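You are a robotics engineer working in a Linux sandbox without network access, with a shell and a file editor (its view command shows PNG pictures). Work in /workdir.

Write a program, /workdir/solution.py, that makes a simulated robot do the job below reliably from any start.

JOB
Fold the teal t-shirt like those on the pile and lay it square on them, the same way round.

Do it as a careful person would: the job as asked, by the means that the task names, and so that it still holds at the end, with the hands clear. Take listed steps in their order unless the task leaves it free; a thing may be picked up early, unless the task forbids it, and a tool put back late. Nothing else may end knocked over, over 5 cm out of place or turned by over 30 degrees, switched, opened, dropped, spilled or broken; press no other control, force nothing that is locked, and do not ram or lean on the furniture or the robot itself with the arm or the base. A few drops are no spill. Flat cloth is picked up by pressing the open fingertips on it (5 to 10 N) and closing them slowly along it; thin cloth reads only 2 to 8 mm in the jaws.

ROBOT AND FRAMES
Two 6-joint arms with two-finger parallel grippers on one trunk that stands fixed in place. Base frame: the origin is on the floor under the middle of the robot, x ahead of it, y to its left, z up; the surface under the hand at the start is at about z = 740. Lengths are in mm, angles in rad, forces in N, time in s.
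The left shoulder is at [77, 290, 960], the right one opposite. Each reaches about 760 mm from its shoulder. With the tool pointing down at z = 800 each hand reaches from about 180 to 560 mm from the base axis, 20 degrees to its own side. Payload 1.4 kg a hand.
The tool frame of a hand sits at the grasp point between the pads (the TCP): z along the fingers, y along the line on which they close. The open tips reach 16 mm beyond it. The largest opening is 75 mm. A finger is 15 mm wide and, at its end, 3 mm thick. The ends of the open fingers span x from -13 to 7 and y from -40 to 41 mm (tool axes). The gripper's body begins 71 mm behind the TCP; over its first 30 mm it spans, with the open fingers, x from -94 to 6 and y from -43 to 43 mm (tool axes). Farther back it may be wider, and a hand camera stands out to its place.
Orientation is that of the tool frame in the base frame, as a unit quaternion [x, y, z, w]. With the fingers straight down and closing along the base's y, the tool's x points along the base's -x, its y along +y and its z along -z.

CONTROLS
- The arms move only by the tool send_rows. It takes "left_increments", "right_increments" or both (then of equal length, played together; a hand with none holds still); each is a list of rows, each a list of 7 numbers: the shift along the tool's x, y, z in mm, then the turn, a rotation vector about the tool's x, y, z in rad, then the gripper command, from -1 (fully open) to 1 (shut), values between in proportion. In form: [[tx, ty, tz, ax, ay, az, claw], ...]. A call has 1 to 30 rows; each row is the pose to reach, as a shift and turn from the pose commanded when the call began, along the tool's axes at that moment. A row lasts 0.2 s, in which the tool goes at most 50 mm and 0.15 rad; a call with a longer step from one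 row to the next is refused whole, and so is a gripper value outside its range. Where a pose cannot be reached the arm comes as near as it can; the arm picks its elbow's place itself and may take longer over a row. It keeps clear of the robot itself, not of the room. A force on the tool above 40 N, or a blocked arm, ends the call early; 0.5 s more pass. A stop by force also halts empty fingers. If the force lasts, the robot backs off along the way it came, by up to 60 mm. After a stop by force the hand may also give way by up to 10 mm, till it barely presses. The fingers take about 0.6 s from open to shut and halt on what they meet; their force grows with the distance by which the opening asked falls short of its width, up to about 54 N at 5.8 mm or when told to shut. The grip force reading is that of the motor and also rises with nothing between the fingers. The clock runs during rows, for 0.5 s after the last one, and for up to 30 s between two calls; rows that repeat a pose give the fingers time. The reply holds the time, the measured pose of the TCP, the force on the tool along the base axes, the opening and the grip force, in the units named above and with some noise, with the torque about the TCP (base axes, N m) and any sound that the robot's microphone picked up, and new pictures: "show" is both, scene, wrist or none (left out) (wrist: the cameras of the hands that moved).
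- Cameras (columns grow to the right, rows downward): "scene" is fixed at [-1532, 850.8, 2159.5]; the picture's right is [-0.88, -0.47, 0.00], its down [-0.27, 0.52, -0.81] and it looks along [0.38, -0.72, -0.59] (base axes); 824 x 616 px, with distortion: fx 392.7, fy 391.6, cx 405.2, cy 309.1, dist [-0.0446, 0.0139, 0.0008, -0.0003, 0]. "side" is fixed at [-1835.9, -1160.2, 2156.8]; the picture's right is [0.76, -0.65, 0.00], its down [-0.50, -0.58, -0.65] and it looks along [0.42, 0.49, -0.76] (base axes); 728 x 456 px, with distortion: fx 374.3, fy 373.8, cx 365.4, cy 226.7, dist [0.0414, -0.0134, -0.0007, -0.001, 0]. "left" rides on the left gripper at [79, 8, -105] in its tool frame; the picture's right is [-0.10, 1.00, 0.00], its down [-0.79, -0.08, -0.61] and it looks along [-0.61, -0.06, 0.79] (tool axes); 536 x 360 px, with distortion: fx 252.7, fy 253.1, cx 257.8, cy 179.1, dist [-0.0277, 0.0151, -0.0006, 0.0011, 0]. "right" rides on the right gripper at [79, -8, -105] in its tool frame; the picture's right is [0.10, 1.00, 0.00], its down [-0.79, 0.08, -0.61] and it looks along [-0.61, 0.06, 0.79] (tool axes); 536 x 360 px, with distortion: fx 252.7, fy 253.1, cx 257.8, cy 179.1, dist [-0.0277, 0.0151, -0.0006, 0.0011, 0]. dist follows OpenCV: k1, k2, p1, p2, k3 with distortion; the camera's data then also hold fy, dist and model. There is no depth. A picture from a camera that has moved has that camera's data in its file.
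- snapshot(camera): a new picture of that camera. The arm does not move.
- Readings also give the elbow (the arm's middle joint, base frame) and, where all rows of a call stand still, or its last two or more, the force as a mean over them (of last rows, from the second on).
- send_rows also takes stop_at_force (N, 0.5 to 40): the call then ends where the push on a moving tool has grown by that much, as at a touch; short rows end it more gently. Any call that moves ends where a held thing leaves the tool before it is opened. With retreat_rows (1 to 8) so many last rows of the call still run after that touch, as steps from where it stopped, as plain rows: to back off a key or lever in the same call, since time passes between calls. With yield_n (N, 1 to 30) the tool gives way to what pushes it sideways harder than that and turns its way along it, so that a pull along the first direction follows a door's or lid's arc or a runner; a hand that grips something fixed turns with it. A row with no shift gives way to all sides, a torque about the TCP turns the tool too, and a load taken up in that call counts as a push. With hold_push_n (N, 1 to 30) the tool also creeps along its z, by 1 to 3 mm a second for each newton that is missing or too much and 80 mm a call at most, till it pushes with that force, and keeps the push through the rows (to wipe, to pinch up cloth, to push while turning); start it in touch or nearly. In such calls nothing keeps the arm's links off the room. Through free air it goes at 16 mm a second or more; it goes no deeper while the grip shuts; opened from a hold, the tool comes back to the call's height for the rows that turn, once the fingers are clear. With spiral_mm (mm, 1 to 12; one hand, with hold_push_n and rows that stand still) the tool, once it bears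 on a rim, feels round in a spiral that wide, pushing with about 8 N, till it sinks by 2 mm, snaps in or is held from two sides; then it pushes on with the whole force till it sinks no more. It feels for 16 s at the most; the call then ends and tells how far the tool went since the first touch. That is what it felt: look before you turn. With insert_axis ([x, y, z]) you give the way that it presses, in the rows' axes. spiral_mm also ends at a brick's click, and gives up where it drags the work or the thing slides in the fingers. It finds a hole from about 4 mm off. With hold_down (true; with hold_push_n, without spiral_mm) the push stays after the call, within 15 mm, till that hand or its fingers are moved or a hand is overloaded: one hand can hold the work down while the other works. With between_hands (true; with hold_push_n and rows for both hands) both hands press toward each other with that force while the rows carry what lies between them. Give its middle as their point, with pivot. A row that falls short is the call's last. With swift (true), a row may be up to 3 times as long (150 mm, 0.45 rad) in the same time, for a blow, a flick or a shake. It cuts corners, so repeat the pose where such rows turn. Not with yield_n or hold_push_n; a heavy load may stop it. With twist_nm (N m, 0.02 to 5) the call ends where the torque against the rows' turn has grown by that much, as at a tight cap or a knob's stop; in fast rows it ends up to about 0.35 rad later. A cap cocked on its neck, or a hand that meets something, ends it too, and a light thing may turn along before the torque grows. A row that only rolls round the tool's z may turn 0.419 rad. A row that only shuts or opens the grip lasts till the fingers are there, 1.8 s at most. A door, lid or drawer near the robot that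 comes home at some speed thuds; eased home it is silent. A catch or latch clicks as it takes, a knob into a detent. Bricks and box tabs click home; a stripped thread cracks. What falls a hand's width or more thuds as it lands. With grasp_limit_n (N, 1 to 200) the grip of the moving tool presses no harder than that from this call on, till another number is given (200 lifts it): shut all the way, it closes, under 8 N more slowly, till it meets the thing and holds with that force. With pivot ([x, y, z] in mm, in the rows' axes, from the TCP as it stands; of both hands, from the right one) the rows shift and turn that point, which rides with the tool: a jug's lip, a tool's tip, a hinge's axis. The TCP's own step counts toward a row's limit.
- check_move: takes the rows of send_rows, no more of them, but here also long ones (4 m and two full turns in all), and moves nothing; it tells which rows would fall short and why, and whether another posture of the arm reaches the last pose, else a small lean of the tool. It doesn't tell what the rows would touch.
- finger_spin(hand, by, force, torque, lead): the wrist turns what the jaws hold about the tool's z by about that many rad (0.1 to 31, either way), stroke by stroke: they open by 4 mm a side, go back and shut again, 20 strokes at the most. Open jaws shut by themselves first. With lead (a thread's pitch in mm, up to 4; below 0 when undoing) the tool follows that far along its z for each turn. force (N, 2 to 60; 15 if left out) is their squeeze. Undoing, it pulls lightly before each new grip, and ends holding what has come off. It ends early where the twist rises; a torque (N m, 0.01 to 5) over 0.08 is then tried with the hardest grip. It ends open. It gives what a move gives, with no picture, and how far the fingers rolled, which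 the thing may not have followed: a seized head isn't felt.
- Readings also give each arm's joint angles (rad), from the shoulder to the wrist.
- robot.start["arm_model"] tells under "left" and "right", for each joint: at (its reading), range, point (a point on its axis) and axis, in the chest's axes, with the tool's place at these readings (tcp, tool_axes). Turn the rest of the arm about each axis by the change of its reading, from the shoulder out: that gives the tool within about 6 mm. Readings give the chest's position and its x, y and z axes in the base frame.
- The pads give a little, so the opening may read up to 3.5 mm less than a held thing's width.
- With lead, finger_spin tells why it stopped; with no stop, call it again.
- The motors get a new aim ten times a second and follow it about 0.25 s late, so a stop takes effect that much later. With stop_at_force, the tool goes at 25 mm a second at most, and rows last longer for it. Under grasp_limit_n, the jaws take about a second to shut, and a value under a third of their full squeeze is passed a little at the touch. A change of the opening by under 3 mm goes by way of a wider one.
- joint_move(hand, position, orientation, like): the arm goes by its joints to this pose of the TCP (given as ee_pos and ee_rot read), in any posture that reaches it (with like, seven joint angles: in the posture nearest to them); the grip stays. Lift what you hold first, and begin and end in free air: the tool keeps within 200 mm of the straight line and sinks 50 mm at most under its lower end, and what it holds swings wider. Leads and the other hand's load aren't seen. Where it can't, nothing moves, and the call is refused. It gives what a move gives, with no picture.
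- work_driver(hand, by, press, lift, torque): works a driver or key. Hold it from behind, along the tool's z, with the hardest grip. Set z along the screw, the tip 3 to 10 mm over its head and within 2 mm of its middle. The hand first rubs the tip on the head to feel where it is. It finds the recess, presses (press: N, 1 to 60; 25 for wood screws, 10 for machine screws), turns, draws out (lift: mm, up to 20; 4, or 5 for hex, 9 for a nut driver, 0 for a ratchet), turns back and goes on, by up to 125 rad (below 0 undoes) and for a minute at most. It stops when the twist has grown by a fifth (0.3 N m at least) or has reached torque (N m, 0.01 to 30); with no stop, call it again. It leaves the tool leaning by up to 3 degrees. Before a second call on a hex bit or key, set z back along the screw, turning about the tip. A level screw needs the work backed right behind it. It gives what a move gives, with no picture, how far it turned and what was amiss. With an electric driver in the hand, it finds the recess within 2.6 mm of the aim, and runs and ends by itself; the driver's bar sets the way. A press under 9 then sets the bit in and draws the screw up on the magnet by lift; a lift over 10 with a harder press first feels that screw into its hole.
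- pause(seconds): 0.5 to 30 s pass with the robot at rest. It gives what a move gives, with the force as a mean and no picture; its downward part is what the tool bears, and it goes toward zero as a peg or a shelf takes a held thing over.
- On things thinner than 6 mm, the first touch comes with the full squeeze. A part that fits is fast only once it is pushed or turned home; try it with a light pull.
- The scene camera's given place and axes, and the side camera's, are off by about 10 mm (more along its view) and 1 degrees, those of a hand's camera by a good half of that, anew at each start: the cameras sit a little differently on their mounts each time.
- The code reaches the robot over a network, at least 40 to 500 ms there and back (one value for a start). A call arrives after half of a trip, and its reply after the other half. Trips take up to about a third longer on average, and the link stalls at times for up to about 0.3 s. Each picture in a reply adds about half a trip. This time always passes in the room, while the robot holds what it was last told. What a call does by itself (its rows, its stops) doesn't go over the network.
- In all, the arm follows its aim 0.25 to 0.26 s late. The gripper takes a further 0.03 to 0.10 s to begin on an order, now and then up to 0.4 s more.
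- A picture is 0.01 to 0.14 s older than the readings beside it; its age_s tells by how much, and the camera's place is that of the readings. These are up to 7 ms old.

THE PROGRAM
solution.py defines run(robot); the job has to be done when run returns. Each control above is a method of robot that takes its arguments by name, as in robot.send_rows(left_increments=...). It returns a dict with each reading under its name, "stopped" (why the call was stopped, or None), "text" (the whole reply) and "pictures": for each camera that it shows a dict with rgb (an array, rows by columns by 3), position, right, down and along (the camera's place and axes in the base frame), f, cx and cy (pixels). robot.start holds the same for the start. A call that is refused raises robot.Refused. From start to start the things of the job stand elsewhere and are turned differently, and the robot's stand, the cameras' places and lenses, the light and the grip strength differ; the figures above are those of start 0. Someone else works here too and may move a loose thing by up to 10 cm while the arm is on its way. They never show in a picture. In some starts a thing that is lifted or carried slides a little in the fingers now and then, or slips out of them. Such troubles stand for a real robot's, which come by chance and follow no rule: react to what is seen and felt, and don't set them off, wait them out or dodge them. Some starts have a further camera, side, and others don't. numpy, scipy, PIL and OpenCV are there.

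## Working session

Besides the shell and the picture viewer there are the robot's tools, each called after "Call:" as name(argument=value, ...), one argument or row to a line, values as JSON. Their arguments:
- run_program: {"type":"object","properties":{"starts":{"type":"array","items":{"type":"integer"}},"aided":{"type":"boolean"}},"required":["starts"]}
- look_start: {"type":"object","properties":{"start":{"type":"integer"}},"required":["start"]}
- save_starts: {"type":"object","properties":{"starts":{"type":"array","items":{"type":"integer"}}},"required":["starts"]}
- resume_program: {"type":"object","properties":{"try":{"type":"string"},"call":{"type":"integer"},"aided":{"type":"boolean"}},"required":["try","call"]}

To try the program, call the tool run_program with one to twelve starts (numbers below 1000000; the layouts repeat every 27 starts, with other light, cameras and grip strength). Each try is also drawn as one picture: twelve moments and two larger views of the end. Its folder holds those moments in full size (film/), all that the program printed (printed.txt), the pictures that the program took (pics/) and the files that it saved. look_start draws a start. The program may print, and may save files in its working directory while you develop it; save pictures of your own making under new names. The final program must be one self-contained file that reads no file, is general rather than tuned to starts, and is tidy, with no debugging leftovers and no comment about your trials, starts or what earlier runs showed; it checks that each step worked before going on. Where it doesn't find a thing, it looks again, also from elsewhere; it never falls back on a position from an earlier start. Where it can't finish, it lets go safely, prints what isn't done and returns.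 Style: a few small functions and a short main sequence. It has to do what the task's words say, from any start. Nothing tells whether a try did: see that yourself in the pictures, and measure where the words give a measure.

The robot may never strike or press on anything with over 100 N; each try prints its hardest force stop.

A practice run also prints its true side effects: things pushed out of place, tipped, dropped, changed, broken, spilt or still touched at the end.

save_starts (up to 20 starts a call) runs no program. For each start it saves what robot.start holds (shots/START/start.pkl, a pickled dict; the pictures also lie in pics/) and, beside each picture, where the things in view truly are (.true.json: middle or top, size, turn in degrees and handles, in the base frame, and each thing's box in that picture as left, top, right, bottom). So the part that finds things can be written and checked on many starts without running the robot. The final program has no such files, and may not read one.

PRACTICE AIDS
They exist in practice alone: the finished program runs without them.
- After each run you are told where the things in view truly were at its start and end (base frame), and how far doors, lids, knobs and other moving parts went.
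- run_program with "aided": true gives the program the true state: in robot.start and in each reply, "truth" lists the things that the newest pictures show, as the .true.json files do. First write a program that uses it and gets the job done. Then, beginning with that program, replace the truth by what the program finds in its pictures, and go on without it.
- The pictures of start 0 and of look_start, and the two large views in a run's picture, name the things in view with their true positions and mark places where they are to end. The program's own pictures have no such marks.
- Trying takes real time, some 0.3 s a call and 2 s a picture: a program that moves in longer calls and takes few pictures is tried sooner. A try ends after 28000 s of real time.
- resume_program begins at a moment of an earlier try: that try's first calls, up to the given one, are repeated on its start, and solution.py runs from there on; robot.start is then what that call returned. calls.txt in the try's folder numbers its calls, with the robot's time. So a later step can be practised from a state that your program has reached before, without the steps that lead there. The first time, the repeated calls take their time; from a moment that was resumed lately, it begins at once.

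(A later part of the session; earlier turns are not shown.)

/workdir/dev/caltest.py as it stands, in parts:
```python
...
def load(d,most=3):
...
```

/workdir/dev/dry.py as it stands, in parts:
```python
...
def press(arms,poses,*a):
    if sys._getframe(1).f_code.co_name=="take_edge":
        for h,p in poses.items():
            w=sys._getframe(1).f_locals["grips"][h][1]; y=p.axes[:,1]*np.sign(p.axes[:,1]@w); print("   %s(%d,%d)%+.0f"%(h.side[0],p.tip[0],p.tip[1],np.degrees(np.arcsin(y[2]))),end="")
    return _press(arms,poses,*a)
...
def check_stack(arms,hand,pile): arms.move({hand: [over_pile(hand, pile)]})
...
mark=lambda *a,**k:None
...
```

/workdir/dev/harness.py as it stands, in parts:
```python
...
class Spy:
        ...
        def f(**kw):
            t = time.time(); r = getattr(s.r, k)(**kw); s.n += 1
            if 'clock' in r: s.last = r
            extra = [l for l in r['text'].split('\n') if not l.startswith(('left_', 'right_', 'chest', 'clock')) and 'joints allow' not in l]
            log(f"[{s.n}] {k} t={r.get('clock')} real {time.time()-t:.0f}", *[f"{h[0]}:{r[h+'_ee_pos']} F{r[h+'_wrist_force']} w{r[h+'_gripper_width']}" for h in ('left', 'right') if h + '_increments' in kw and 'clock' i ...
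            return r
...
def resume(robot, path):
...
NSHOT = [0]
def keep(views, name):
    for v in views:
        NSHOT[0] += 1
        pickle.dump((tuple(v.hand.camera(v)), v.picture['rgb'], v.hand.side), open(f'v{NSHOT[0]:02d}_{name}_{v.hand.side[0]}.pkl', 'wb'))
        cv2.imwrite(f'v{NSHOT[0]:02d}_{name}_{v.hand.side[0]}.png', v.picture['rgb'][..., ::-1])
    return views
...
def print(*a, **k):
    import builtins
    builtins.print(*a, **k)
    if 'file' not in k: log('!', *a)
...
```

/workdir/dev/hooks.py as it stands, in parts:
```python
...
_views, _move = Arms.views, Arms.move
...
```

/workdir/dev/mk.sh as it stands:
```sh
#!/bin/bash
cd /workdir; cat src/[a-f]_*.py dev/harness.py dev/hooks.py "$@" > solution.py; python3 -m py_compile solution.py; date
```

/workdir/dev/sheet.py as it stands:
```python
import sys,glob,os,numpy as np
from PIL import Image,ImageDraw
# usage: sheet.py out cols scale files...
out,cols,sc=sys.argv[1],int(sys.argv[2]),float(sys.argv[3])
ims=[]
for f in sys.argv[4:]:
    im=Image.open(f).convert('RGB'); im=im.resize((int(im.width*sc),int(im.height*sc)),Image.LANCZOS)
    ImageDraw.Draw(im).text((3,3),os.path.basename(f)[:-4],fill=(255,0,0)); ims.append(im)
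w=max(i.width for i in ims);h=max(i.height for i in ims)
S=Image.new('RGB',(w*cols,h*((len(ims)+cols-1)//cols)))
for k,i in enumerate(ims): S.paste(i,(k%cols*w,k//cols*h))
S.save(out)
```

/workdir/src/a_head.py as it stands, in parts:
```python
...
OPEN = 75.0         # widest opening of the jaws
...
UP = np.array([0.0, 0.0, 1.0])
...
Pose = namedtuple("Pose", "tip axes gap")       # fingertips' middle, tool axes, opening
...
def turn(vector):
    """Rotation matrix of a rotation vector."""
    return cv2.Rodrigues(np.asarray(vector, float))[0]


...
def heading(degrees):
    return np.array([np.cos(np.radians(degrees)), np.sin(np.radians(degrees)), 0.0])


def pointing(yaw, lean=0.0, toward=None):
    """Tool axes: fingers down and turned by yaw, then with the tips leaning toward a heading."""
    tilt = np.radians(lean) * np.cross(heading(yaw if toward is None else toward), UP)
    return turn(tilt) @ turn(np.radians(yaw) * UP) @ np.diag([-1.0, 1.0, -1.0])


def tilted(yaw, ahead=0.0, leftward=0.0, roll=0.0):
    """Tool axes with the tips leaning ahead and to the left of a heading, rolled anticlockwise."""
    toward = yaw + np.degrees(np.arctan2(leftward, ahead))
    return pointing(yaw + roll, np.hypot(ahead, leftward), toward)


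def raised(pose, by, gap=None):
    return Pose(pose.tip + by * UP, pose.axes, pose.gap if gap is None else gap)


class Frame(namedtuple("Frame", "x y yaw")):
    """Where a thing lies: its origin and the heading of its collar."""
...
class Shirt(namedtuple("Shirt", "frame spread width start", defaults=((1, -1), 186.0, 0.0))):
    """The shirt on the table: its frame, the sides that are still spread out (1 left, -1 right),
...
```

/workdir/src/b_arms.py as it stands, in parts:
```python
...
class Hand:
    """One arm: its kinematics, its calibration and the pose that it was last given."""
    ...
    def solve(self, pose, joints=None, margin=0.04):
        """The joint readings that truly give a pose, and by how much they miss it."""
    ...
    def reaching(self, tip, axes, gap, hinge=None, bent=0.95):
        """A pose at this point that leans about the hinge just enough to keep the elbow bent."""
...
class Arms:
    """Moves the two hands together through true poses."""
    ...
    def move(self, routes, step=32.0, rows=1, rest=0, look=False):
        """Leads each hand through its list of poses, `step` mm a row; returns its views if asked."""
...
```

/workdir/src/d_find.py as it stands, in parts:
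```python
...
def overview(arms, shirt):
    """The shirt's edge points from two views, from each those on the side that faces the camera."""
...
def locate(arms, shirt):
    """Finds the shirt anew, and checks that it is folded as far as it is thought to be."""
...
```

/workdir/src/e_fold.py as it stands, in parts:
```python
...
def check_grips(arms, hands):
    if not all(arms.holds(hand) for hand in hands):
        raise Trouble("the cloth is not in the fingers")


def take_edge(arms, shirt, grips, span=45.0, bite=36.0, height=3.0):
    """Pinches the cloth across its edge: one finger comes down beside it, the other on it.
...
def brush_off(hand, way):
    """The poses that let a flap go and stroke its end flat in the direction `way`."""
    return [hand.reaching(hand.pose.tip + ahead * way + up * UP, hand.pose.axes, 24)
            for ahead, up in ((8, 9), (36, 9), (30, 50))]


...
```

View /workdir/dev/s.png

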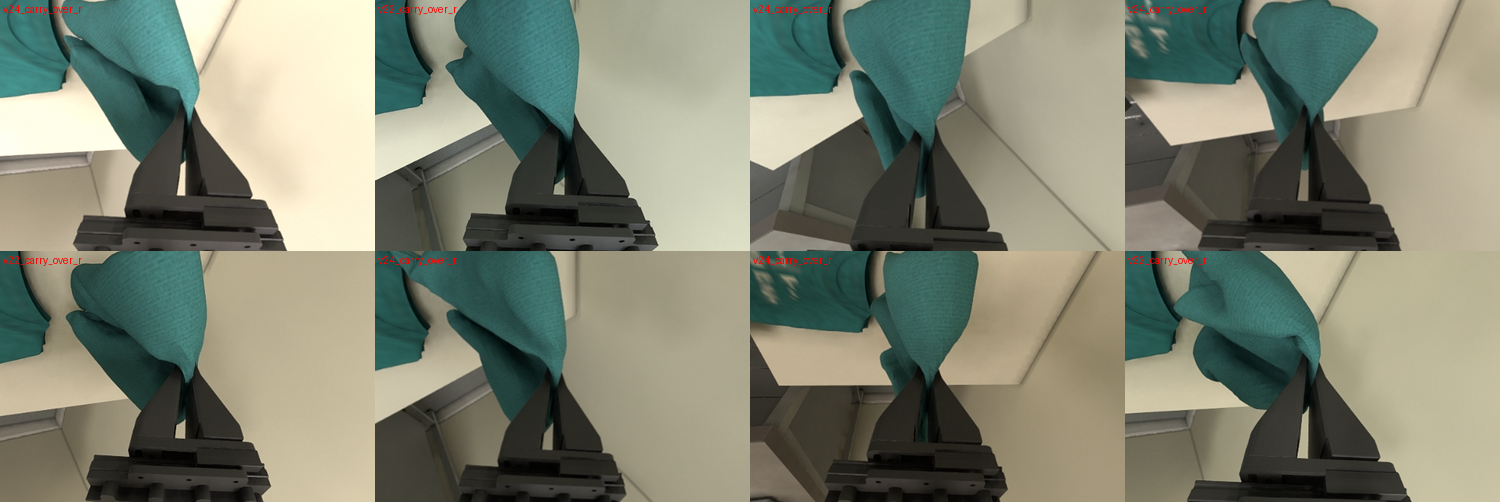

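```bash
cd /workdir; cat > dev/u0.py <<'E'
# shared by the carry experiments
def begin(robot, path):
    arms, d = resume(robot, path)
    s = d['shirt']; shirt = Shirt(Frame(*s[0]), *s[1:])
    return arms, locate(arms, shirt)
def watch(arms, name):
    L = arms.left
    return _views(arms, [L]) and None
def snap(arms, name, hand=None):
    hand = hand or arms.left
    r = arms.robot.snapshot(camera=hand.side)
    cv2.imwrite(f's{len([f for f in os.listdir(".") if f[0]=="s" and f.endswith(".png")]):02d}_{name}.png', r['pictures'][hand.side]['rgb'][..., ::-1])
def observer(arms, target, place):
    """left hand pose whose camera looks at target from about place"""
    d = np.array(target, float) - place; yaw = np.degrees(np.arctan2(d[1], d[0])); down = np.degrees(np.arctan2(-d[2], np.hypot(*d[:2])))
    return Pose(np.array(place, float), pointing(yaw, 38 + 90 - down - 76 - 18 + 76 - 76 + 38), OPEN)
E
python3 - <<'E'
import numpy as np
exec(open('/workdir/src/a_head.py').read())
A=pointing(0); print(A@np.array([-0.61,-0.06,0.79]), A@np.array([79,8,-105-16]))
A=pointing(0,60); print(A@np.array([-0.61,-0.06,0.79]), A@np.array([79,8,-105-16]))
E
```

```text
[ 0.61 -0.06 -0.79] [-79.   8. 121.]
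[ 0.98916007 -0.06        0.1332755 ] [-144.28907386    8.           -7.9160069 ]
```

```bash
cd /workdir; cat > dev/u0.py <<'E'
def begin(robot, path):
    arms, d = resume(robot, path)
    s = d['shirt']; shirt = Shirt(Frame(*s[0]), *s[1:])
    return arms, locate(arms, shirt)
def snap(arms, name, hand=None):
    hand = hand or arms.left
    r = arms.robot.snapshot(camera=hand.side); NSHOT[0] += 1
    cv2.imwrite(f's{NSHOT[0]:02d}_{name}.png', r['pictures'][hand.side]['rgb'][::-1, ::-1, ::-1][110:])
OBS = Pose(np.array([390, 160, 890.]), pointing(-55, 58), OPEN)
E
cat > dev/u1.py <<'E'
def main(robot):
    arms, shirt = begin(robot, '/workdir/runs/024_start0/mark_pack.pkl')
    hand, frame = arms.right, shirt.frame
    SPAN, TILT, BITE = 60, 18, 20
    def at(along, height, lean, roll=90):
        return hand.reaching(frame.at(shirt.start + along, 0, height), tilted(frame.yaw, lean, 0, roll), 0, heading(frame.yaw - 90))
    arms.move({hand: [raised(at(0, 0, TILT), 150, SPAN)], arms.left: [OBS._replace(tip=OBS.tip + [-20, 50, 0])]})
    snap(arms, 'flat')
    take_edge(arms, shirt, {hand: (at(0, 0, TILT), heading(frame.yaw))}, SPAN, BITE, 12)
    snap(arms, 'pinch')
    arms.move({hand: [at(BITE + 5, 25, TILT), at(40, 60, TILT)]}, step=20); snap(arms, 'l60')
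    arms.move({hand: [at(55, 100, TILT)]}); snap(arms, 'l100')
    arms.move({hand: [at(70, 170, TILT / 2)]}); snap(arms, 'l170')
    arms.move({hand: [at(50, 245, 0)]}); snap(arms, 'l245')
    for roll in (45, 0, -45, -90):
        arms.move({hand: [at(50, 245, 0, roll)]}); snap(arms, f'r{roll}')
E
dev/mk.sh dev/u0.py dev/u1.py
```

```text
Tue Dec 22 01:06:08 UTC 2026
```

Call:
resume_program(
  try="024_start0",
  call=58,
  aided=true,
)

```text
start 0: the program ran to its end; ended at 156 s after 24 calls; force stops 0; side effects: lw tee is still touched; picture: runs/025_start0/film.png
truly, at the start (base frame, mm): teal t-shirt middle [437.0, 44.0, 742.0]; folded teal t-shirt middle [410.0, -393.0, 792.0], turned -72.0 degrees; folded teal t-shirt middle [421.0, -392.0, 771.0], turned -71.0 degrees; folded teal t-shirt middle [413.0, -387.0, 750.0], turned -73.0 degrees
truly, at the end (base frame, mm): teal t-shirt middle [503.0, -15.0, 870.0]; folded teal t-shirt middle [410.0, -393.0, 792.0], turned -72.0 degrees; folded teal t-shirt middle [421.0, -392.0, 771.0], turned -71.0 degrees
```

```bash
cd /workdir; grep -v '^\[' runs/025_start0/log.txt | cut -c1-160 | tail -5; python3 dev/sheet.py dev/s.png 4 0.75 runs/025_start0/s[0-9]*.png
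```

```text
           ~~~~~~~~~~~~~^^^^^^^^^^^^^^^^^^^^^^^^^^^^^^^^^^^^^^^^^^^^^^^^^^^^^^^^^^^^^^^^^^^^^^^^^^^^^^^^^^^^^^^^^^^^^^^^^^^^^^^^
  File "solution.py", line 189, in reaching
    raise Trouble(f"the {self.side} hand does not reach {np.round(tip)}")
<run_path>.Trouble: the right hand does not reach [492.  -6. 985.]
```

View /workdir/dev/s.png

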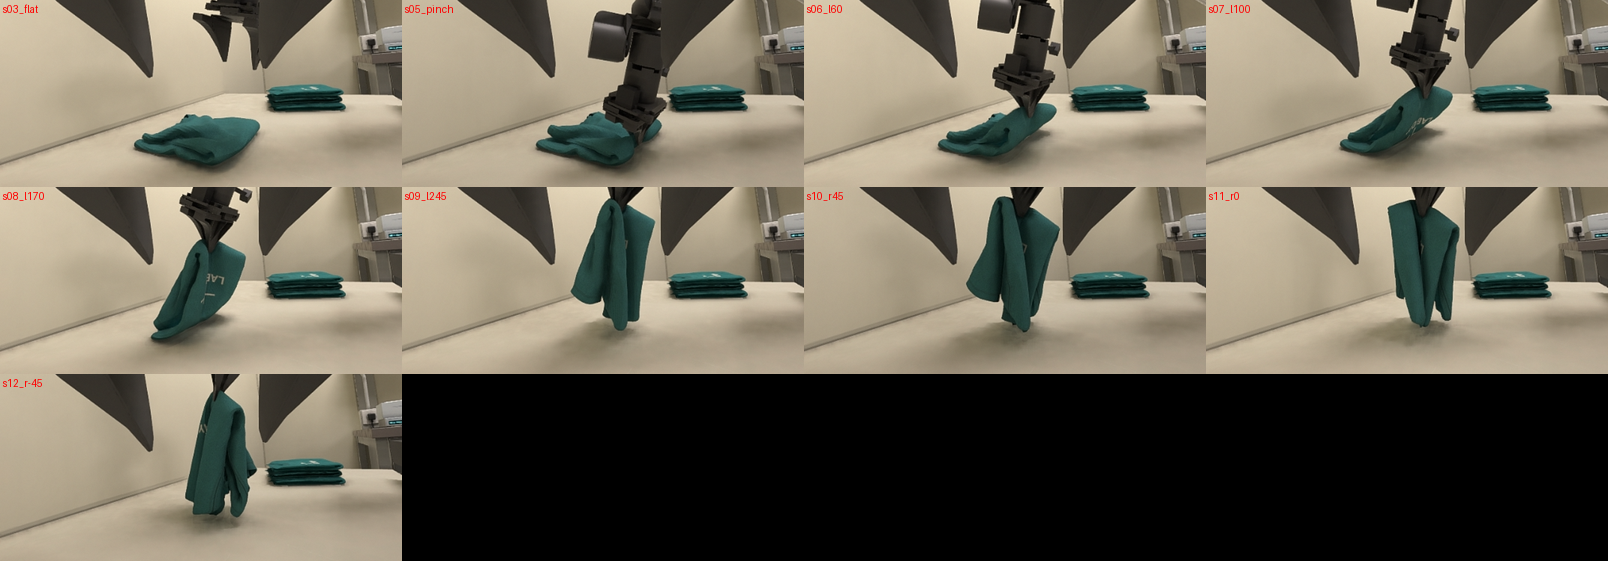

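```bash
cd /workdir; cat > /tmp/q.py <<'E'
import pickle,glob
exec(''.join(open(f).read() for f in sorted(glob.glob('/workdir/src/[a-f]_*.py'))))
np.set_printoptions(precision=2,suppress=True)
st=pickle.load(open('/workdir/shots/0/start.pkl','rb')); R=Hand(st,'right'); print(R.range)
for p in ([550,-95,740],[550,-95,900],[520,-100,960],[480,-120,980],[400,-630,1000],[500,-590,1000],[275,-480,1000],[275,-240,820],[470,-270,820]):
    out=[]
    for left in (0,15):
        for f in (0,10,20,30):
            j,e=R.solve(Pose(np.array(p,float),tilted(0,f,left),0),R.zero,0.1); out.append(f'{j[2]:.2f}/{e:.0f}')
    print(p,*out)
E
python3 /tmp/q.py
```

```text
[[-2.58  3.02]
 [-1.54  2.06]
 [ 0.03  3.05]
 [-1.54  1.54]
 [ 0.03  3.11]
 [-2.06  2.06]]
[550, -95, 740] 0.48/15 0.51/0 1.09/0 1.42/0 0.48/7 0.89/0 1.29/0 1.58/0
[550, -95, 900] 0.48/39 0.48/35 0.60/0 1.12/0 0.48/36 0.48/4 0.96/0 1.33/0
[520, -100, 960] 0.51/29 0.49/13 0.58/0 1.10/0 0.50/19 0.48/4 0.96/0 1.32/0
[480, -120, 980] 0.75/22 0.73/7 0.98/0 1.32/0 0.75/13 0.81/0 1.20/0 1.50/0
[400, -630, 1000] 0.71/28 0.69/17 0.68/5 0.92/0 0.73/46 0.72/34 0.71/22 0.71/11
[500, -590, 1000] 0.48/44 0.48/34 0.48/26 0.48/2 0.48/57 0.48/44 0.48/33 0.48/24
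[275, -480, 1000] 1.53/3 1.63/0 1.76/0 1.90/0 1.54/20 1.55/9 1.58/0 1.71/0
[275, -240, 820] 2.27/0 2.44/0 2.60/0 2.76/0 2.32/0 2.48/0 2.65/0 2.82/0
[470, -270, 820] 1.26/0 1.56/0 1.82/0 2.05/0 1.27/0 1.57/0 1.83/0 2.06/0
```

```bash
cd /workdir; cat > dev/u2.py <<'E'
PILE0 = Frame(398.6, -390.9, 18.9)
def main(robot):
    arms, shirt = begin(robot, '/workdir/runs/024_start0/mark_pack.pkl')
    hand, frame, pile = arms.right, shirt.frame, PILE0
    SPAN, BITE, FW = 65, 25, 20
    mid = (shirt.start + 445) / 2; half = shirt.width / 2
    def at(frame, along, across, height, lean, gap=0):
        return hand.reaching(frame.at(along, across, height), tilted(frame.yaw, FW, lean), gap, heading(frame.yaw))
    edge = at(frame, mid, -half, 0, 15)
    arms.move({hand: [raised(edge, 130, SPAN)], arms.left: [Pose(np.array([370, 170, 890.]), pointing(-62, 58), OPEN)]})
    snap(arms, 'flat')
    take_edge(arms, shirt, {hand: (edge, heading(frame.yaw + 90))}, SPAN, BITE, 10)
    snap(arms, 'pinch')
    arms.move({hand: [at(frame, mid, -half + BITE + 3, 25, 15), at(frame, mid - 5, -half + 40, 80, 15)]}, step=20); snap(arms, 'l80')
    arms.move({hand: [at(frame, mid - 20, -half + 50, 150, 10)]}); snap(arms, 'l150')
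    arms.move({hand: [at(frame, mid - 50, -half + 20, 230, 5)]}); snap(arms, 'l230')
    arms.move({hand: [at(pile, 20, 100, 262, 0)], arms.left: [Pose(np.array([330, -20, 900.]), pointing(-75, 58), OPEN)]}); snap(arms, 'c1')
    arms.move({hand: [at(pile, 0, -150, 262, -10)]}); snap(arms, 'c2')
    arms.move({hand: [at(pile, 0, -150, 62 + 135, -10), at(pile, 0, -100, 62 + 125, -10)]}, step=24); snap(arms, 'd1')
    arms.move({hand: [at(pile, 0, -40, 62 + 110, -15), at(pile, 0, 10, 62 + 80, -20)], arms.left: [Pose(np.array([330, 60, 900.]), pointing(-75, 58), OPEN)] * 2}, step=20); snap(arms, 'd2')
    end = 92 - BITE
    arms.move({hand: [at(pile, 0, end - 22, 62 + 45, -25), at(pile, 0, end, 62 + 15, -25)]}, step=18); snap(arms, 'd3')
    arms.move({hand: [raised(hand.pose, 2, 30)]}, rows=3)
    arms.move({hand: [at(pile, 0, end + 25, 62 + 40, -25, 30), at(pile, 0, end + 25, 62 + 90, -10, 30)]}, step=14); snap(arms, 'd4')
    check_stack(arms, hand, pile)
E
dev/mk.sh dev/u0.py dev/u2.py
```

```text
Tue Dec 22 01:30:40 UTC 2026
```

Call:
resume_program(
  try="024_start0",
  call=58,
  aided=true,
)

```text
start 0: the program ran to its end; ended at 167 s after 31 calls; force stops 0; side effects: none; picture: runs/026_start0/film.png
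truly, at the start (base frame, mm): teal t-shirt middle [437.0, 44.0, 742.0]; folded teal t-shirt middle [410.0, -393.0, 792.0], turned -72.0 degrees; folded teal t-shirt middle [421.0, -392.0, 771.0], turned -71.0 degrees; folded teal t-shirt middle [413.0, -387.0, 750.0], turned -73.0 degrees
truly, at the end (base frame, mm): teal t-shirt middle [399.0, -408.0, 815.0]; folded teal t-shirt middle [410.0, -393.0, 792.0], turned -72.0 degrees; folded teal t-shirt middle [421.0, -392.0, 771.0], turned -71.0 degrees; folded teal t-shirt middle [413.0, -387.0, 750.0], turned -73.0 degrees
```

```bash
cd /workdir; grep -E 'truth|^<|Trouble' runs/026_start0/log.txt | cut -c1-200 | tail -6; python3 dev/sheet.py dev/s.png 4 0.75 runs/026_start0/s[0-9]*.png runs/026_start0/v*check*.png
```

```text
    truth {'centre': [553.0, -7.0, 752.0], 'corners': [[459.0, -98.0, 754.0], [659.0, -102.0, 744.0], [662.0, 82.0, 744.0], [463.0, 88.0, 760.0]], 'top_z': 784.0}
< locate ['[222.7  -0.1  -1.3]', [], 179.6, 218.8]
< press {'r': 5.2}
< take_edge {'r': '[0.1 2.7 0. ]'}
    truth {'centre': [399.0, -408.0, 815.0], 'corners': [[350.0, -513.0, 814.0], [532.0, -456.0, 807.0], [465.0, -296.0, 811.0], [289.0, -349.0, 834.0]], 'top_z': 849.0}
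< check_stack None
```

View /workdir/dev/s.png

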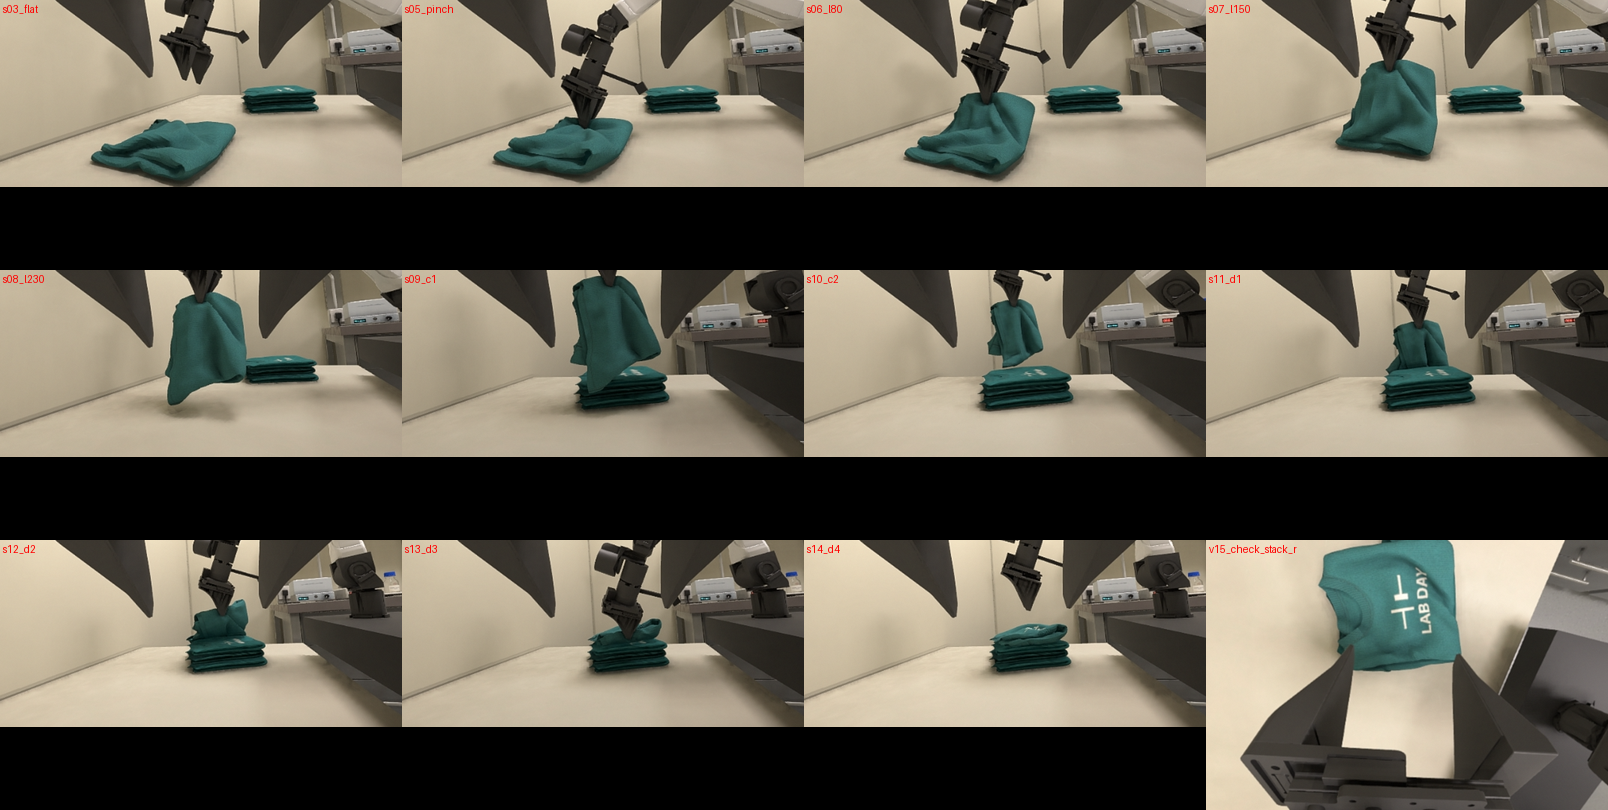

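```bash
cd /workdir; ls runs/026_start0/film; python3 - <<'E'
import cv2,glob,numpy as np
f=sorted(glob.glob('/workdir/runs/026_start0/film/*'))
im=cv2.imread('/workdir/runs/026_start0/film.png'); print(im.shape)
a=[cv2.resize(cv2.imread(g)[0:230,170:400],None,fx=2,fy=2,interpolation=cv2.INTER_CUBIC) for g in sorted(glob.glob('/workdir/runs/026_start0/s0[89]*.png')+glob.glob('/workdir/runs/026_start0/s10*.png'))]
b=cv2.imread(glob.glob('/workdir/runs/026_start0/v*check*.png')[0])[0:230,130:360]
a.append(cv2.resize(b,None,fx=2,fy=2,interpolation=cv2.INTER_CUBIC))
cv2.imwrite('/workdir/dev/s.png',(255*(np.hstack(a)/255)**0.7).astype(np.uint8))
E
```

```text
00_126s.png
01_126s.png
02_137s.png
03_137s.png
04_146s.png
05_146s.png
06_155s.png
07_155s.png
08_167s.png
09_167s.png
10_167s.png
11_167s.png
(1000, 1280, 3)
```

View /workdir/dev/s.png

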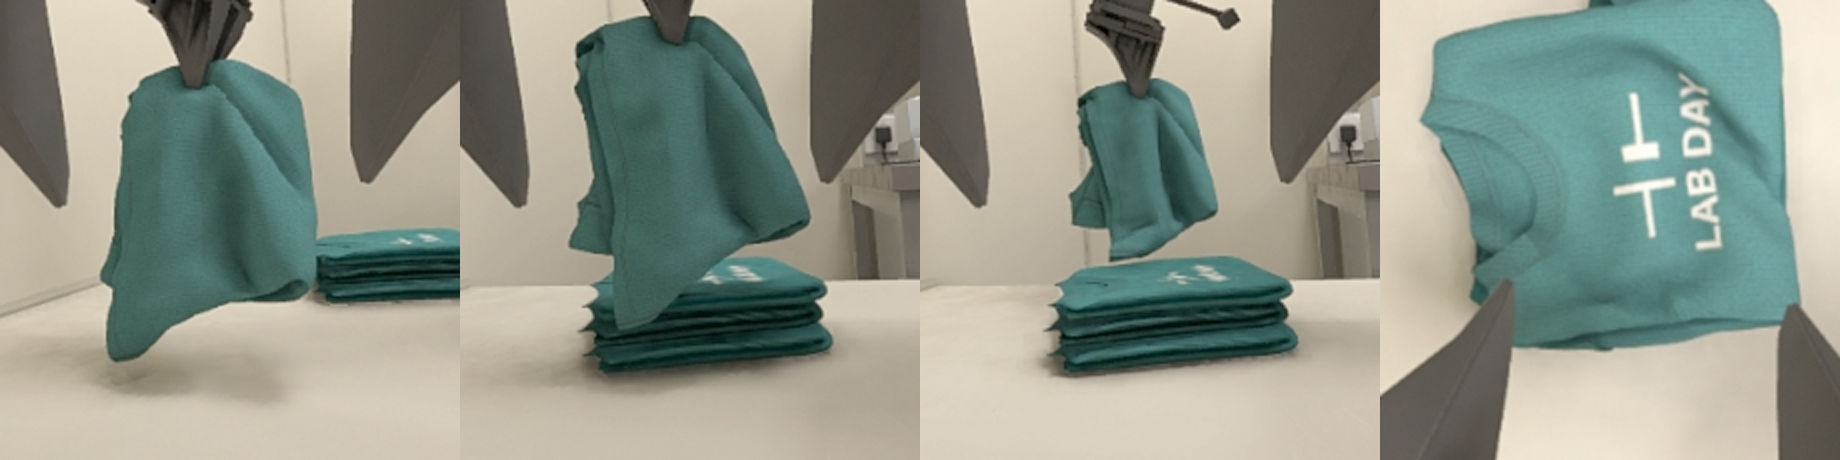

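```bash
cd /workdir; cat > dev/u3.py <<'E'
PILE0 = Frame(398.6, -390.9, 18.9)
SPAN, BITE = 65, 25
def middle_of(shirt):
    return Frame(*shirt.frame.at((shirt.start + 445) / 2, 0)[:2], shirt.frame.yaw)
def mix(a, b, s): return Frame(*(np.array(a) + s * (np.array(b) - np.array(a))))
def beside(hand, frame, out, height, lean, ahead=20, gap=0):
    return hand.reaching(frame.at(0, hand.sign * out, height), tilted(frame.yaw, ahead, -hand.sign * lean), gap, heading(frame.yaw))
def turn_over(arms, hand, shirt, goal):
    now, half = middle_of(shirt), shirt.width / 2
    edge = beside(hand, now, half, 0, 15)
    arms.move({hand: [raised(edge, 130, SPAN)], arms.right: [Pose(np.array([400, -300, 900.]), pointing(75, 58), OPEN)]})
    take_edge(arms, shirt, {hand: (edge, heading(now.yaw - hand.sign * 90))}, SPAN, BITE, 10)
    arms.move({hand: [beside(hand, now, half - BITE - 3, 25, 15)]}, step=20)
    check_grips(arms, [hand])
    tall = shirt.width - 10
    arms.move({hand: [beside(hand, mix(now, goal, 0.4), half + 20, 80, 15), beside(hand, mix(now, goal, 0.9), half + 70, 130, 15)]}, step=24); snap(arms, 'f1', arms.right)
    arms.move({hand: [beside(hand, goal, half + 20, tall, 5), beside(hand, goal, half - 30, tall - 5, -5), beside(hand, goal, half - 90, 125, -10)]}, step=24); snap(arms, 'f2', arms.right)
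    arms.move({hand: [beside(hand, goal, 20 - half + BITE, 65, -10), beside(hand, goal, BITE - half, 20, -10)]}, step=20); snap(arms, 'f3', arms.right)
    arms.move({hand: [raised(hand.pose, 3, 30)]}, rows=3)
    arms.move({hand: brush_off(hand, heading(goal.yaw - hand.sign * 90))}, step=16); snap(arms, 'f4', arms.right)
    return locate(arms, shirt._replace(frame=Frame(*goal.at(-(shirt.start + 445) / 2, 0)[:2], goal.yaw)))
def draw_on(arms, hand, shirt, pile):
    now, half = middle_of(shirt), shirt.width / 2
    edge = beside(hand, now, half, 0, 15, 10)
    arms.move({hand: [raised(edge, 130, SPAN)], arms.left: [Pose(np.array([330, 170, 900.]), pointing(-70, 58), OPEN)]})
    take_edge(arms, shirt, {hand: (edge, heading(now.yaw - hand.sign * 90))}, SPAN, BITE, 10)
    arms.move({hand: [beside(hand, now, half - BITE - 3, 25, 15, 10)]}, step=20)
    check_grips(arms, [hand])
    near = Frame(*pile.at(0, -hand.sign * 190)[:2], pile.yaw)
    arms.move({hand: [beside(hand, now, half - 45, 90, 15, 10), beside(hand, mix(now, near, 0.5), 30, 130, 15, 10)]}, step=24); snap(arms, 'g1')
    arms.move({hand: [beside(hand, near, 30, 140, 15, 10), beside(hand, pile, -90, 155, 15, 10)]}, step=24); snap(arms, 'g2')
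    arms.move({hand: [beside(hand, pile, -20, 150, 15, 10)]}, step=24); snap(arms, 'g3')
    end = half - BITE
    arms.move({hand: [beside(hand, pile, end - 25, 62 + 50, 20, 10), beside(hand, pile, end, 62 + 15, 20, 10)]}, step=18); snap(arms, 'g4')
    arms.move({hand: [raised(hand.pose, 2, 30)]}, rows=3)
    arms.move({hand: [beside(hand, pile, end + 25, 62 + 40, 20, 10, 30), beside(hand, pile, end + 25, 62 + 90, 10, 10, 30)]}, step=14); snap(arms, 'g5')
def main(robot):
    arms, shirt = begin(robot, '/workdir/runs/024_start0/mark_pack.pkl')
    pile = PILE0
    shirt = turn_over(arms, arms.left, shirt, Frame(420, -20, 0))
    draw_on(arms, arms.right, shirt, pile)
    try: check_stack(arms, arms.right, pile)
    finally:
        keep(arms.move({arms.right: [arms.right.reaching(pile.at(0, -150, 200), pointing(pile.yaw + 90), OPEN)]}, look=True), 'side')
E
dev/mk.sh dev/u0.py dev/u3.py
cat > /tmp/d3.py <<'E'
snap=lambda *a:None; keep=lambda *a:None
def begin(robot,p):
    global A; A=arms=Arms(robot); s=Shirt(Frame(222,0,-1),(),185,219); overview(arms,s); return arms,s
E
K="[0]" E=1 python3 dev/dry.py dev/u3.py /tmp/d3.py
```

```text
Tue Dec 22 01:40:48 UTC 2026
   l(555,64)+15   r(420,-90)+150 [199.  70.  -6.] [ 400. -393.   18.] the right hand does not reach [ 447. -533.  940.] elbow:turn_over:894=0.77
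```

```bash
cd /workdir; sed -i 's/pile.at(0, -150, 200), pointing(pile.yaw + 90)/pile.at(-60, -170, 170), pointing(pile.yaw + 35, 20)/' dev/u3.py; K="[0]" E=1 python3 dev/dry.py dev/u3.py /tmp/d3.py; dev/mk.sh dev/u0.py dev/u3.py
```

```text
   l(555,64)+15   r(420,-90)+150 [199.  70.  -6.] [ 400. -393.   18.]  elbow:turn_over:894=0.77
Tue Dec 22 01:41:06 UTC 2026
```

Call:
resume_program(
  try="024_start0",
  call=58,
  aided=true,
)

```text
start 0: the program ran to its end; ended at 161 s after 20 calls; force stops 0; side effects: none; picture: runs/027_start0/film.png
truly, at the start (base frame, mm): teal t-shirt middle [437.0, 44.0, 742.0]; folded teal t-shirt middle [410.0, -393.0, 792.0], turned -72.0 degrees; folded teal t-shirt middle [421.0, -392.0, 771.0], turned -71.0 degrees; folded teal t-shirt middle [413.0, -387.0, 750.0], turned -73.0 degrees
truly, at the end (base frame, mm): teal t-shirt middle [420.0, -35.0, 758.0]; folded teal t-shirt middle [410.0, -393.0, 792.0], turned -72.0 degrees; folded teal t-shirt middle [421.0, -392.0, 771.0], turned -71.0 degrees; folded teal t-shirt middle [413.0, -387.0, 750.0], turned -73.0 degrees
```

```bash
cd /workdir; grep -E 'truth|^<|Trouble|fit' runs/027_start0/log.txt | cut -c1-200 | tail -12; python3 dev/sheet.py dev/s.png 3 1 runs/027_start0/s[0-9]*.png $(ls runs/027_start0/v*locate*.png | tail -2)
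```

```text
    fit locate ['[223.1   1.6  -1.6 179.7 218.4]', 'miss[ 1.1  3.5 10.1]']
    truth {'centre': [553.0, -7.0, 752.0], 'corners': [[459.0, -98.0, 754.0], [659.0, -102.0, 744.0], [662.0, 82.0, 744.0], [463.0, 88.0, 760.0]], 'top_z': 784.0}
< locate ['[223.1   1.6  -1.6]', [], 179.7, 218.4]
    fit edge_shift ['[-0.  -1.3]', 'miss[0.3 0.8 2.8]']
< press {'l': 2.0}
< take_edge {'l': '[-0.  -1.3  0. ]'}
    fit locate ['[ 77.5  34.3 -10.2 228.9 251.9]', 'miss[ 2.6 17.5 22.3]']
    fit locate ['[ 80.2  32.8  -9.9 229.6 247.7]', 'miss[ 4.1 21.2 84.3]']
<! locate a fold is not where it should be
    truth {'centre': [420.0, -35.0, 758.0], 'corners': [[493.0, -154.0, 753.0], [516.0, 73.0, 741.0], [350.0, 40.0, 767.0], [337.0, -108.0, 779.0]], 'top_z': 803.0}
    raise Trouble("a fold is not where it should be")
<run_path>.Trouble: a fold is not where it should be
```

View /workdir/dev/s.png

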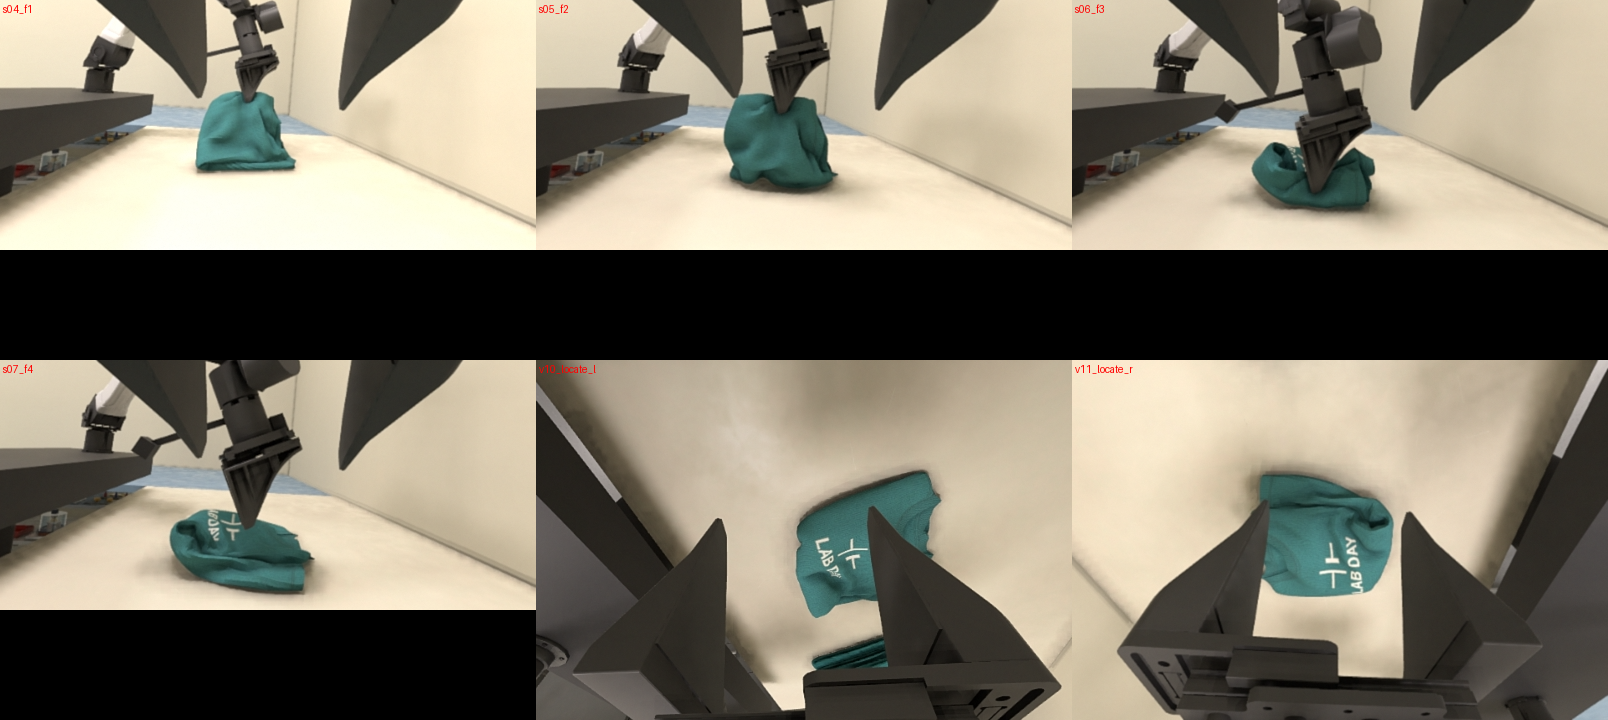

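```bash
cd /workdir; cat > dev/u4.py <<'E'
PILE0 = Frame(398.6, -390.9, 18.9)
SPAN, BITE = 65, 25
def middle_of(shirt):
    return Frame(*shirt.frame.at((shirt.start + 445) / 2, 0)[:2], shirt.frame.yaw)
def mix(a, b, s): return Frame(*(np.array(a) + s * (np.array(b) - np.array(a))))
def slide(arms, hand, shirt, goal):
    now = middle_of(shirt)
    a = hand.reaching(now.at(-45, 0, 12), tilted(now.yaw, 20), 60, heading(now.yaw - 90))
    b = Pose(goal.at(-45, 0, 12), turn(np.radians(goal.yaw - now.yaw) * UP) @ a.axes, 60)
    arms.move({hand: [raised(a, 100), raised(a, 35)], arms.left: [Pose(np.array([400, 330, 900.]), pointing(-80, 58), OPEN)]})
    depth = press(arms, {hand: a}, 5)[hand]
    arms.move({hand: [raised(b, -depth)]}, step=16, rest=1); snap(arms, 'slid')
    arms.move({hand: [raised(b, 25), raised(b, 70)]})
    return locate(arms, shirt._replace(frame=Frame(*goal.at(-(shirt.start + 445) / 2, 0)[:2], goal.yaw)))
def put_on(arms, hand, shirt, pile):
    now, half = middle_of(shirt), shirt.width / 2
    def at(frame, out, height, lean, gap=0):
        return hand.reaching(frame.at(0, hand.sign * out, height), tilted(frame.yaw, 20, -hand.sign * lean), gap, heading(frame.yaw), 0.8)
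    edge = at(now, -half, 0, -5)
    arms.move({hand: [raised(edge, 130, SPAN)], arms.left: [Pose(np.array([400, 300, 900.]), pointing(-85, 58), OPEN)]})
    take_edge(arms, shirt, {hand: (edge, heading(now.yaw + hand.sign * 90))}, SPAN, BITE, 10)
    arms.move({hand: [at(now, BITE + 3 - half, 25, -5)]}, step=20)
    check_grips(arms, [hand])
    tall = shirt.width + 8
    arms.move({hand: [at(now, 45 - half, 90, 0), at(now, 70 - half, 150, 0)]}, step=24); snap(arms, 'f1')
    near = Frame(*pile.at(0, -hand.sign * 150)[:2], pile.yaw)
    arms.move({hand: [at(now, 90 - half, tall, 5), at(now, 130 - half, tall, 10), at(mix(now, near, 0.6), 20, 160, 20)], arms.left: [Pose(np.array([400, 160, 900.]), pointing(-85, 58), OPEN)] * 3}, step=28); snap(arms, 'f2')
    arms.move({hand: [at(near, 20, 150, 20), at(pile, -70, 160, 20)]}, step=24); snap(arms, 'g2')
    arms.move({hand: [at(pile, -10, 150, 25)]}, step=24); snap(arms, 'g3')
    end = half - BITE + 8
    arms.move({hand: [at(pile, end - 25, 62 + 50, 25), at(pile, end, 62 + 15, 25)]}, step=18); snap(arms, 'g4')
    arms.move({hand: [raised(hand.pose, 2, 30)]}, rows=3)
    arms.move({hand: [at(pile, end + 25, 62 + 40, 25, 30), at(pile, end + 25, 62 + 90, 10, 30)]}, step=14); snap(arms, 'g5')
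def main(robot):
    arms, shirt = begin(robot, '/workdir/runs/024_start0/mark_pack.pkl')
    pile = PILE0
    shirt = slide(arms, arms.right, shirt, Frame(385, -30, 0))
    mark(arms, 'slid', shirt=[tuple(shirt.frame), *shirt[1:]])
    put_on(arms, arms.right, shirt, pile)
    try: check_stack(arms, arms.right, pile)
    finally:
        keep(arms.move({arms.right: [arms.right.reaching(pile.at(-60, -170, 170), pointing(pile.yaw + 35, 20), OPEN)]}, look=True), 'side')
E
K="[0]" E=1 python3 dev/dry.py dev/u4.py /tmp/d3.py; dev/mk.sh dev/u0.py dev/u4.py
```

```text
   r(385,39)+50 [199.  70.  -6.] [ 400. -393.   18.]  elbow:slide:893=0.71 elbow:press:543=0.77
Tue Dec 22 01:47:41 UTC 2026
```

Call:
resume_program(
  try="024_start0",
  call=58,
  aided=true,
)

```text
start 0: the program ran to its end; ended at 185 s after 33 calls; force stops 0; side effects: none; picture: runs/028_start0/film.png
truly, at the start (base frame, mm): teal t-shirt middle [437.0, 44.0, 742.0]; folded teal t-shirt middle [410.0, -393.0, 792.0], turned -72.0 degrees; folded teal t-shirt middle [421.0, -392.0, 771.0], turned -71.0 degrees; folded teal t-shirt middle [413.0, -387.0, 750.0], turned -73.0 degrees
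truly, at the end (base frame, mm): teal t-shirt middle [412.0, -419.0, 812.0]; folded teal t-shirt middle [410.0, -393.0, 792.0], turned -72.0 degrees; folded teal t-shirt middle [421.0, -392.0, 771.0], turned -71.0 degrees; folded teal t-shirt middle [413.0, -387.0, 750.0], turned -73.0 degrees
```

```bash
cd /workdir; R=$(ls -d runs/* | tail -1); grep -E 'truth|^<|Trouble|fit|MARK' $R/log.txt | cut -c1-200 | tail -14; python3 - <<E
import cv2,glob,numpy as np
f=sorted(glob.glob('$R/s[0-9]*.png')); a=[cv2.imread(g)[0:250,110:430] for g in f]+[cv2.imread(g)[0:250,110:430] for g in sorted(glob.glob('$R/v*.png'))[-2:]]
while len(a)%5: a.append(a[0]*0)
cv2.imwrite('dev/s.png',(255*(np.vstack([np.hstack(a[i:i+5]) for i in range(0,len(a),5)])/255)**0.7).astype(np.uint8))
E
```

```text
    fit locate ['[223.2   0.8  -1.5 179.2 218.5]', 'miss[1.2 3.4 9.8]']
    truth {'centre': [553.0, -7.0, 752.0], 'corners': [[459.0, -98.0, 754.0], [659.0, -102.0, 744.0], [662.0, 82.0, 744.0], [463.0, 88.0, 760.0]], 'top_z': 784.0}
< locate ['[223.2   0.8  -1.5]', [], 179.2, 218.5]
< press {'r': 9.5}
    fit locate ['[ 80.  -25.7   1.5 189.8 219.5]', 'miss[1.6 3.8 7.7]']
    truth {'centre': [415.0, -16.0, 751.0], 'corners': [[325.0, -112.0, 753.0], [526.0, -106.0, 744.0], [522.0, 77.0, 745.0], [318.0, 74.0, 759.0]], 'top_z': 781.0}
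< locate ['[ 80.  -25.7   1.5]', [], 189.8, 219.5]
MARK slid call 69
    fit edge_shift ['[-0.   1.8]', 'miss[0.9 1.4 1.8]']
< press {'r': 5.5}
< take_edge {'r': '[-0.   1.8  0. ]'}
    truth {'centre': [412.0, -419.0, 812.0], 'corners': [[345.0, -538.0, 820.0], [535.0, -472.0, 816.0], [491.0, -277.0, 793.0], [301.0, -354.0, 809.0]], 'top_z': 835.0}
< check_stack None
```

View /workdir/dev/s.png

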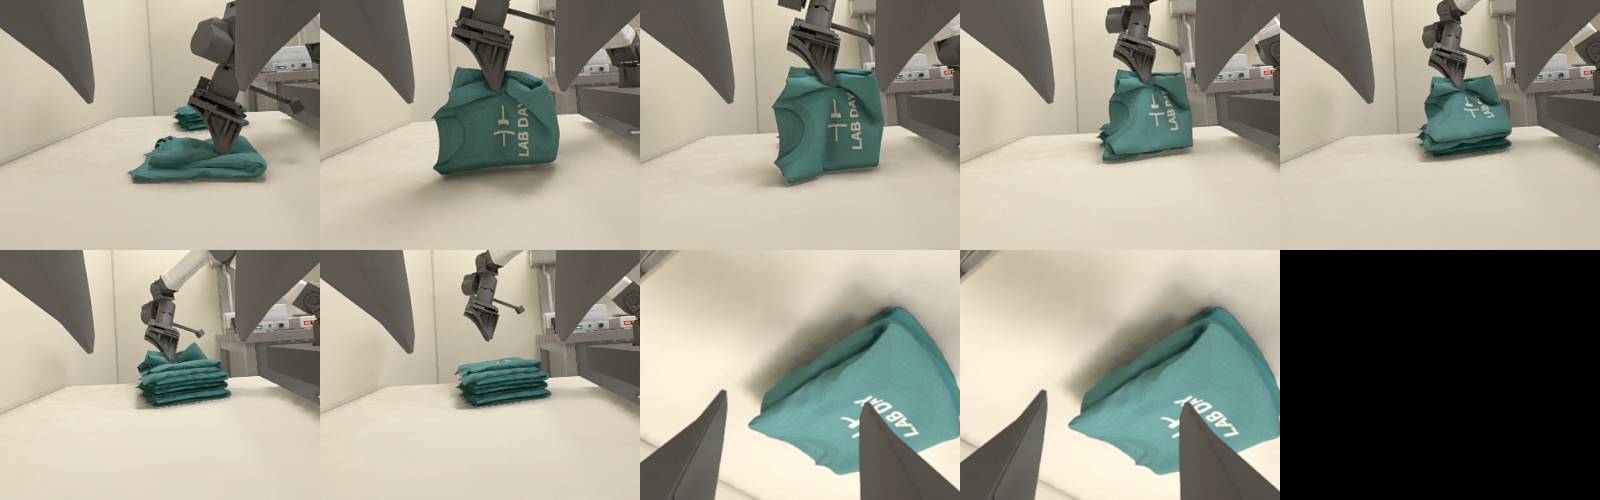

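```bash
cd /workdir; R=runs/028_start0; python3 dev/sheet.py dev/s.png 2 1.2 $R/v*check_stack*.png $(ls $R/v*side*.png | tail -1); sed -n '/MARK/,$p' $R/log.txt | grep -v '^ *fit' | grep aim | cut -c1-130 | tail -14
```

```text
       take_edge r aim [410.1  56.4 762.8] err [-2.1 -0.8  2.4]
       press r aim [410.1  56.4 740.8] err [-2.   0.1  7. ]
       press r aim [410.1  56.4 737.3] err [-1.6 -0.2  9.6]
       take_edge r aim [410.2  54.8 734.5] err [ 2.8 -6.1 14.2]
       put_on r aim [410.3  50.  765. ] err [ 1.1 -2.9 -6.1]
       put_on r aim [411.4   8.  890. ] err [-0.  -2.3 -6.5]
       put_on r aim [ 379.  -175.7  900. ] err [-2.3 -6.  -5.2] l aim [400. 160. 900.] err [-0.7  1.8 -4.4]
       put_on r aim [ 375.9 -324.7  900. ] err [ 1.8 -3.9 -3. ]
       put_on r aim [ 395.4 -381.4  890. ] err [ 1.1 -3.5 -4.1]
       put_on r aim [ 423.8 -464.6  817. ] err [-0.8  2.   1.9]
       put_on r aim [ 423.8 -464.6  819. ] err [ 0.4 -0.5  1. ]
       put_on r aim [ 431.9 -488.2  892. ] err [-1.9  2.  -3. ]
       check_stack r aim [ 386.7 -371.7 1000. ] err [-1.6  1.4 -2.8]
       main r aim [ 396.9 -571.2  910. ] err [-4.5 -4.8 -2.4]
```

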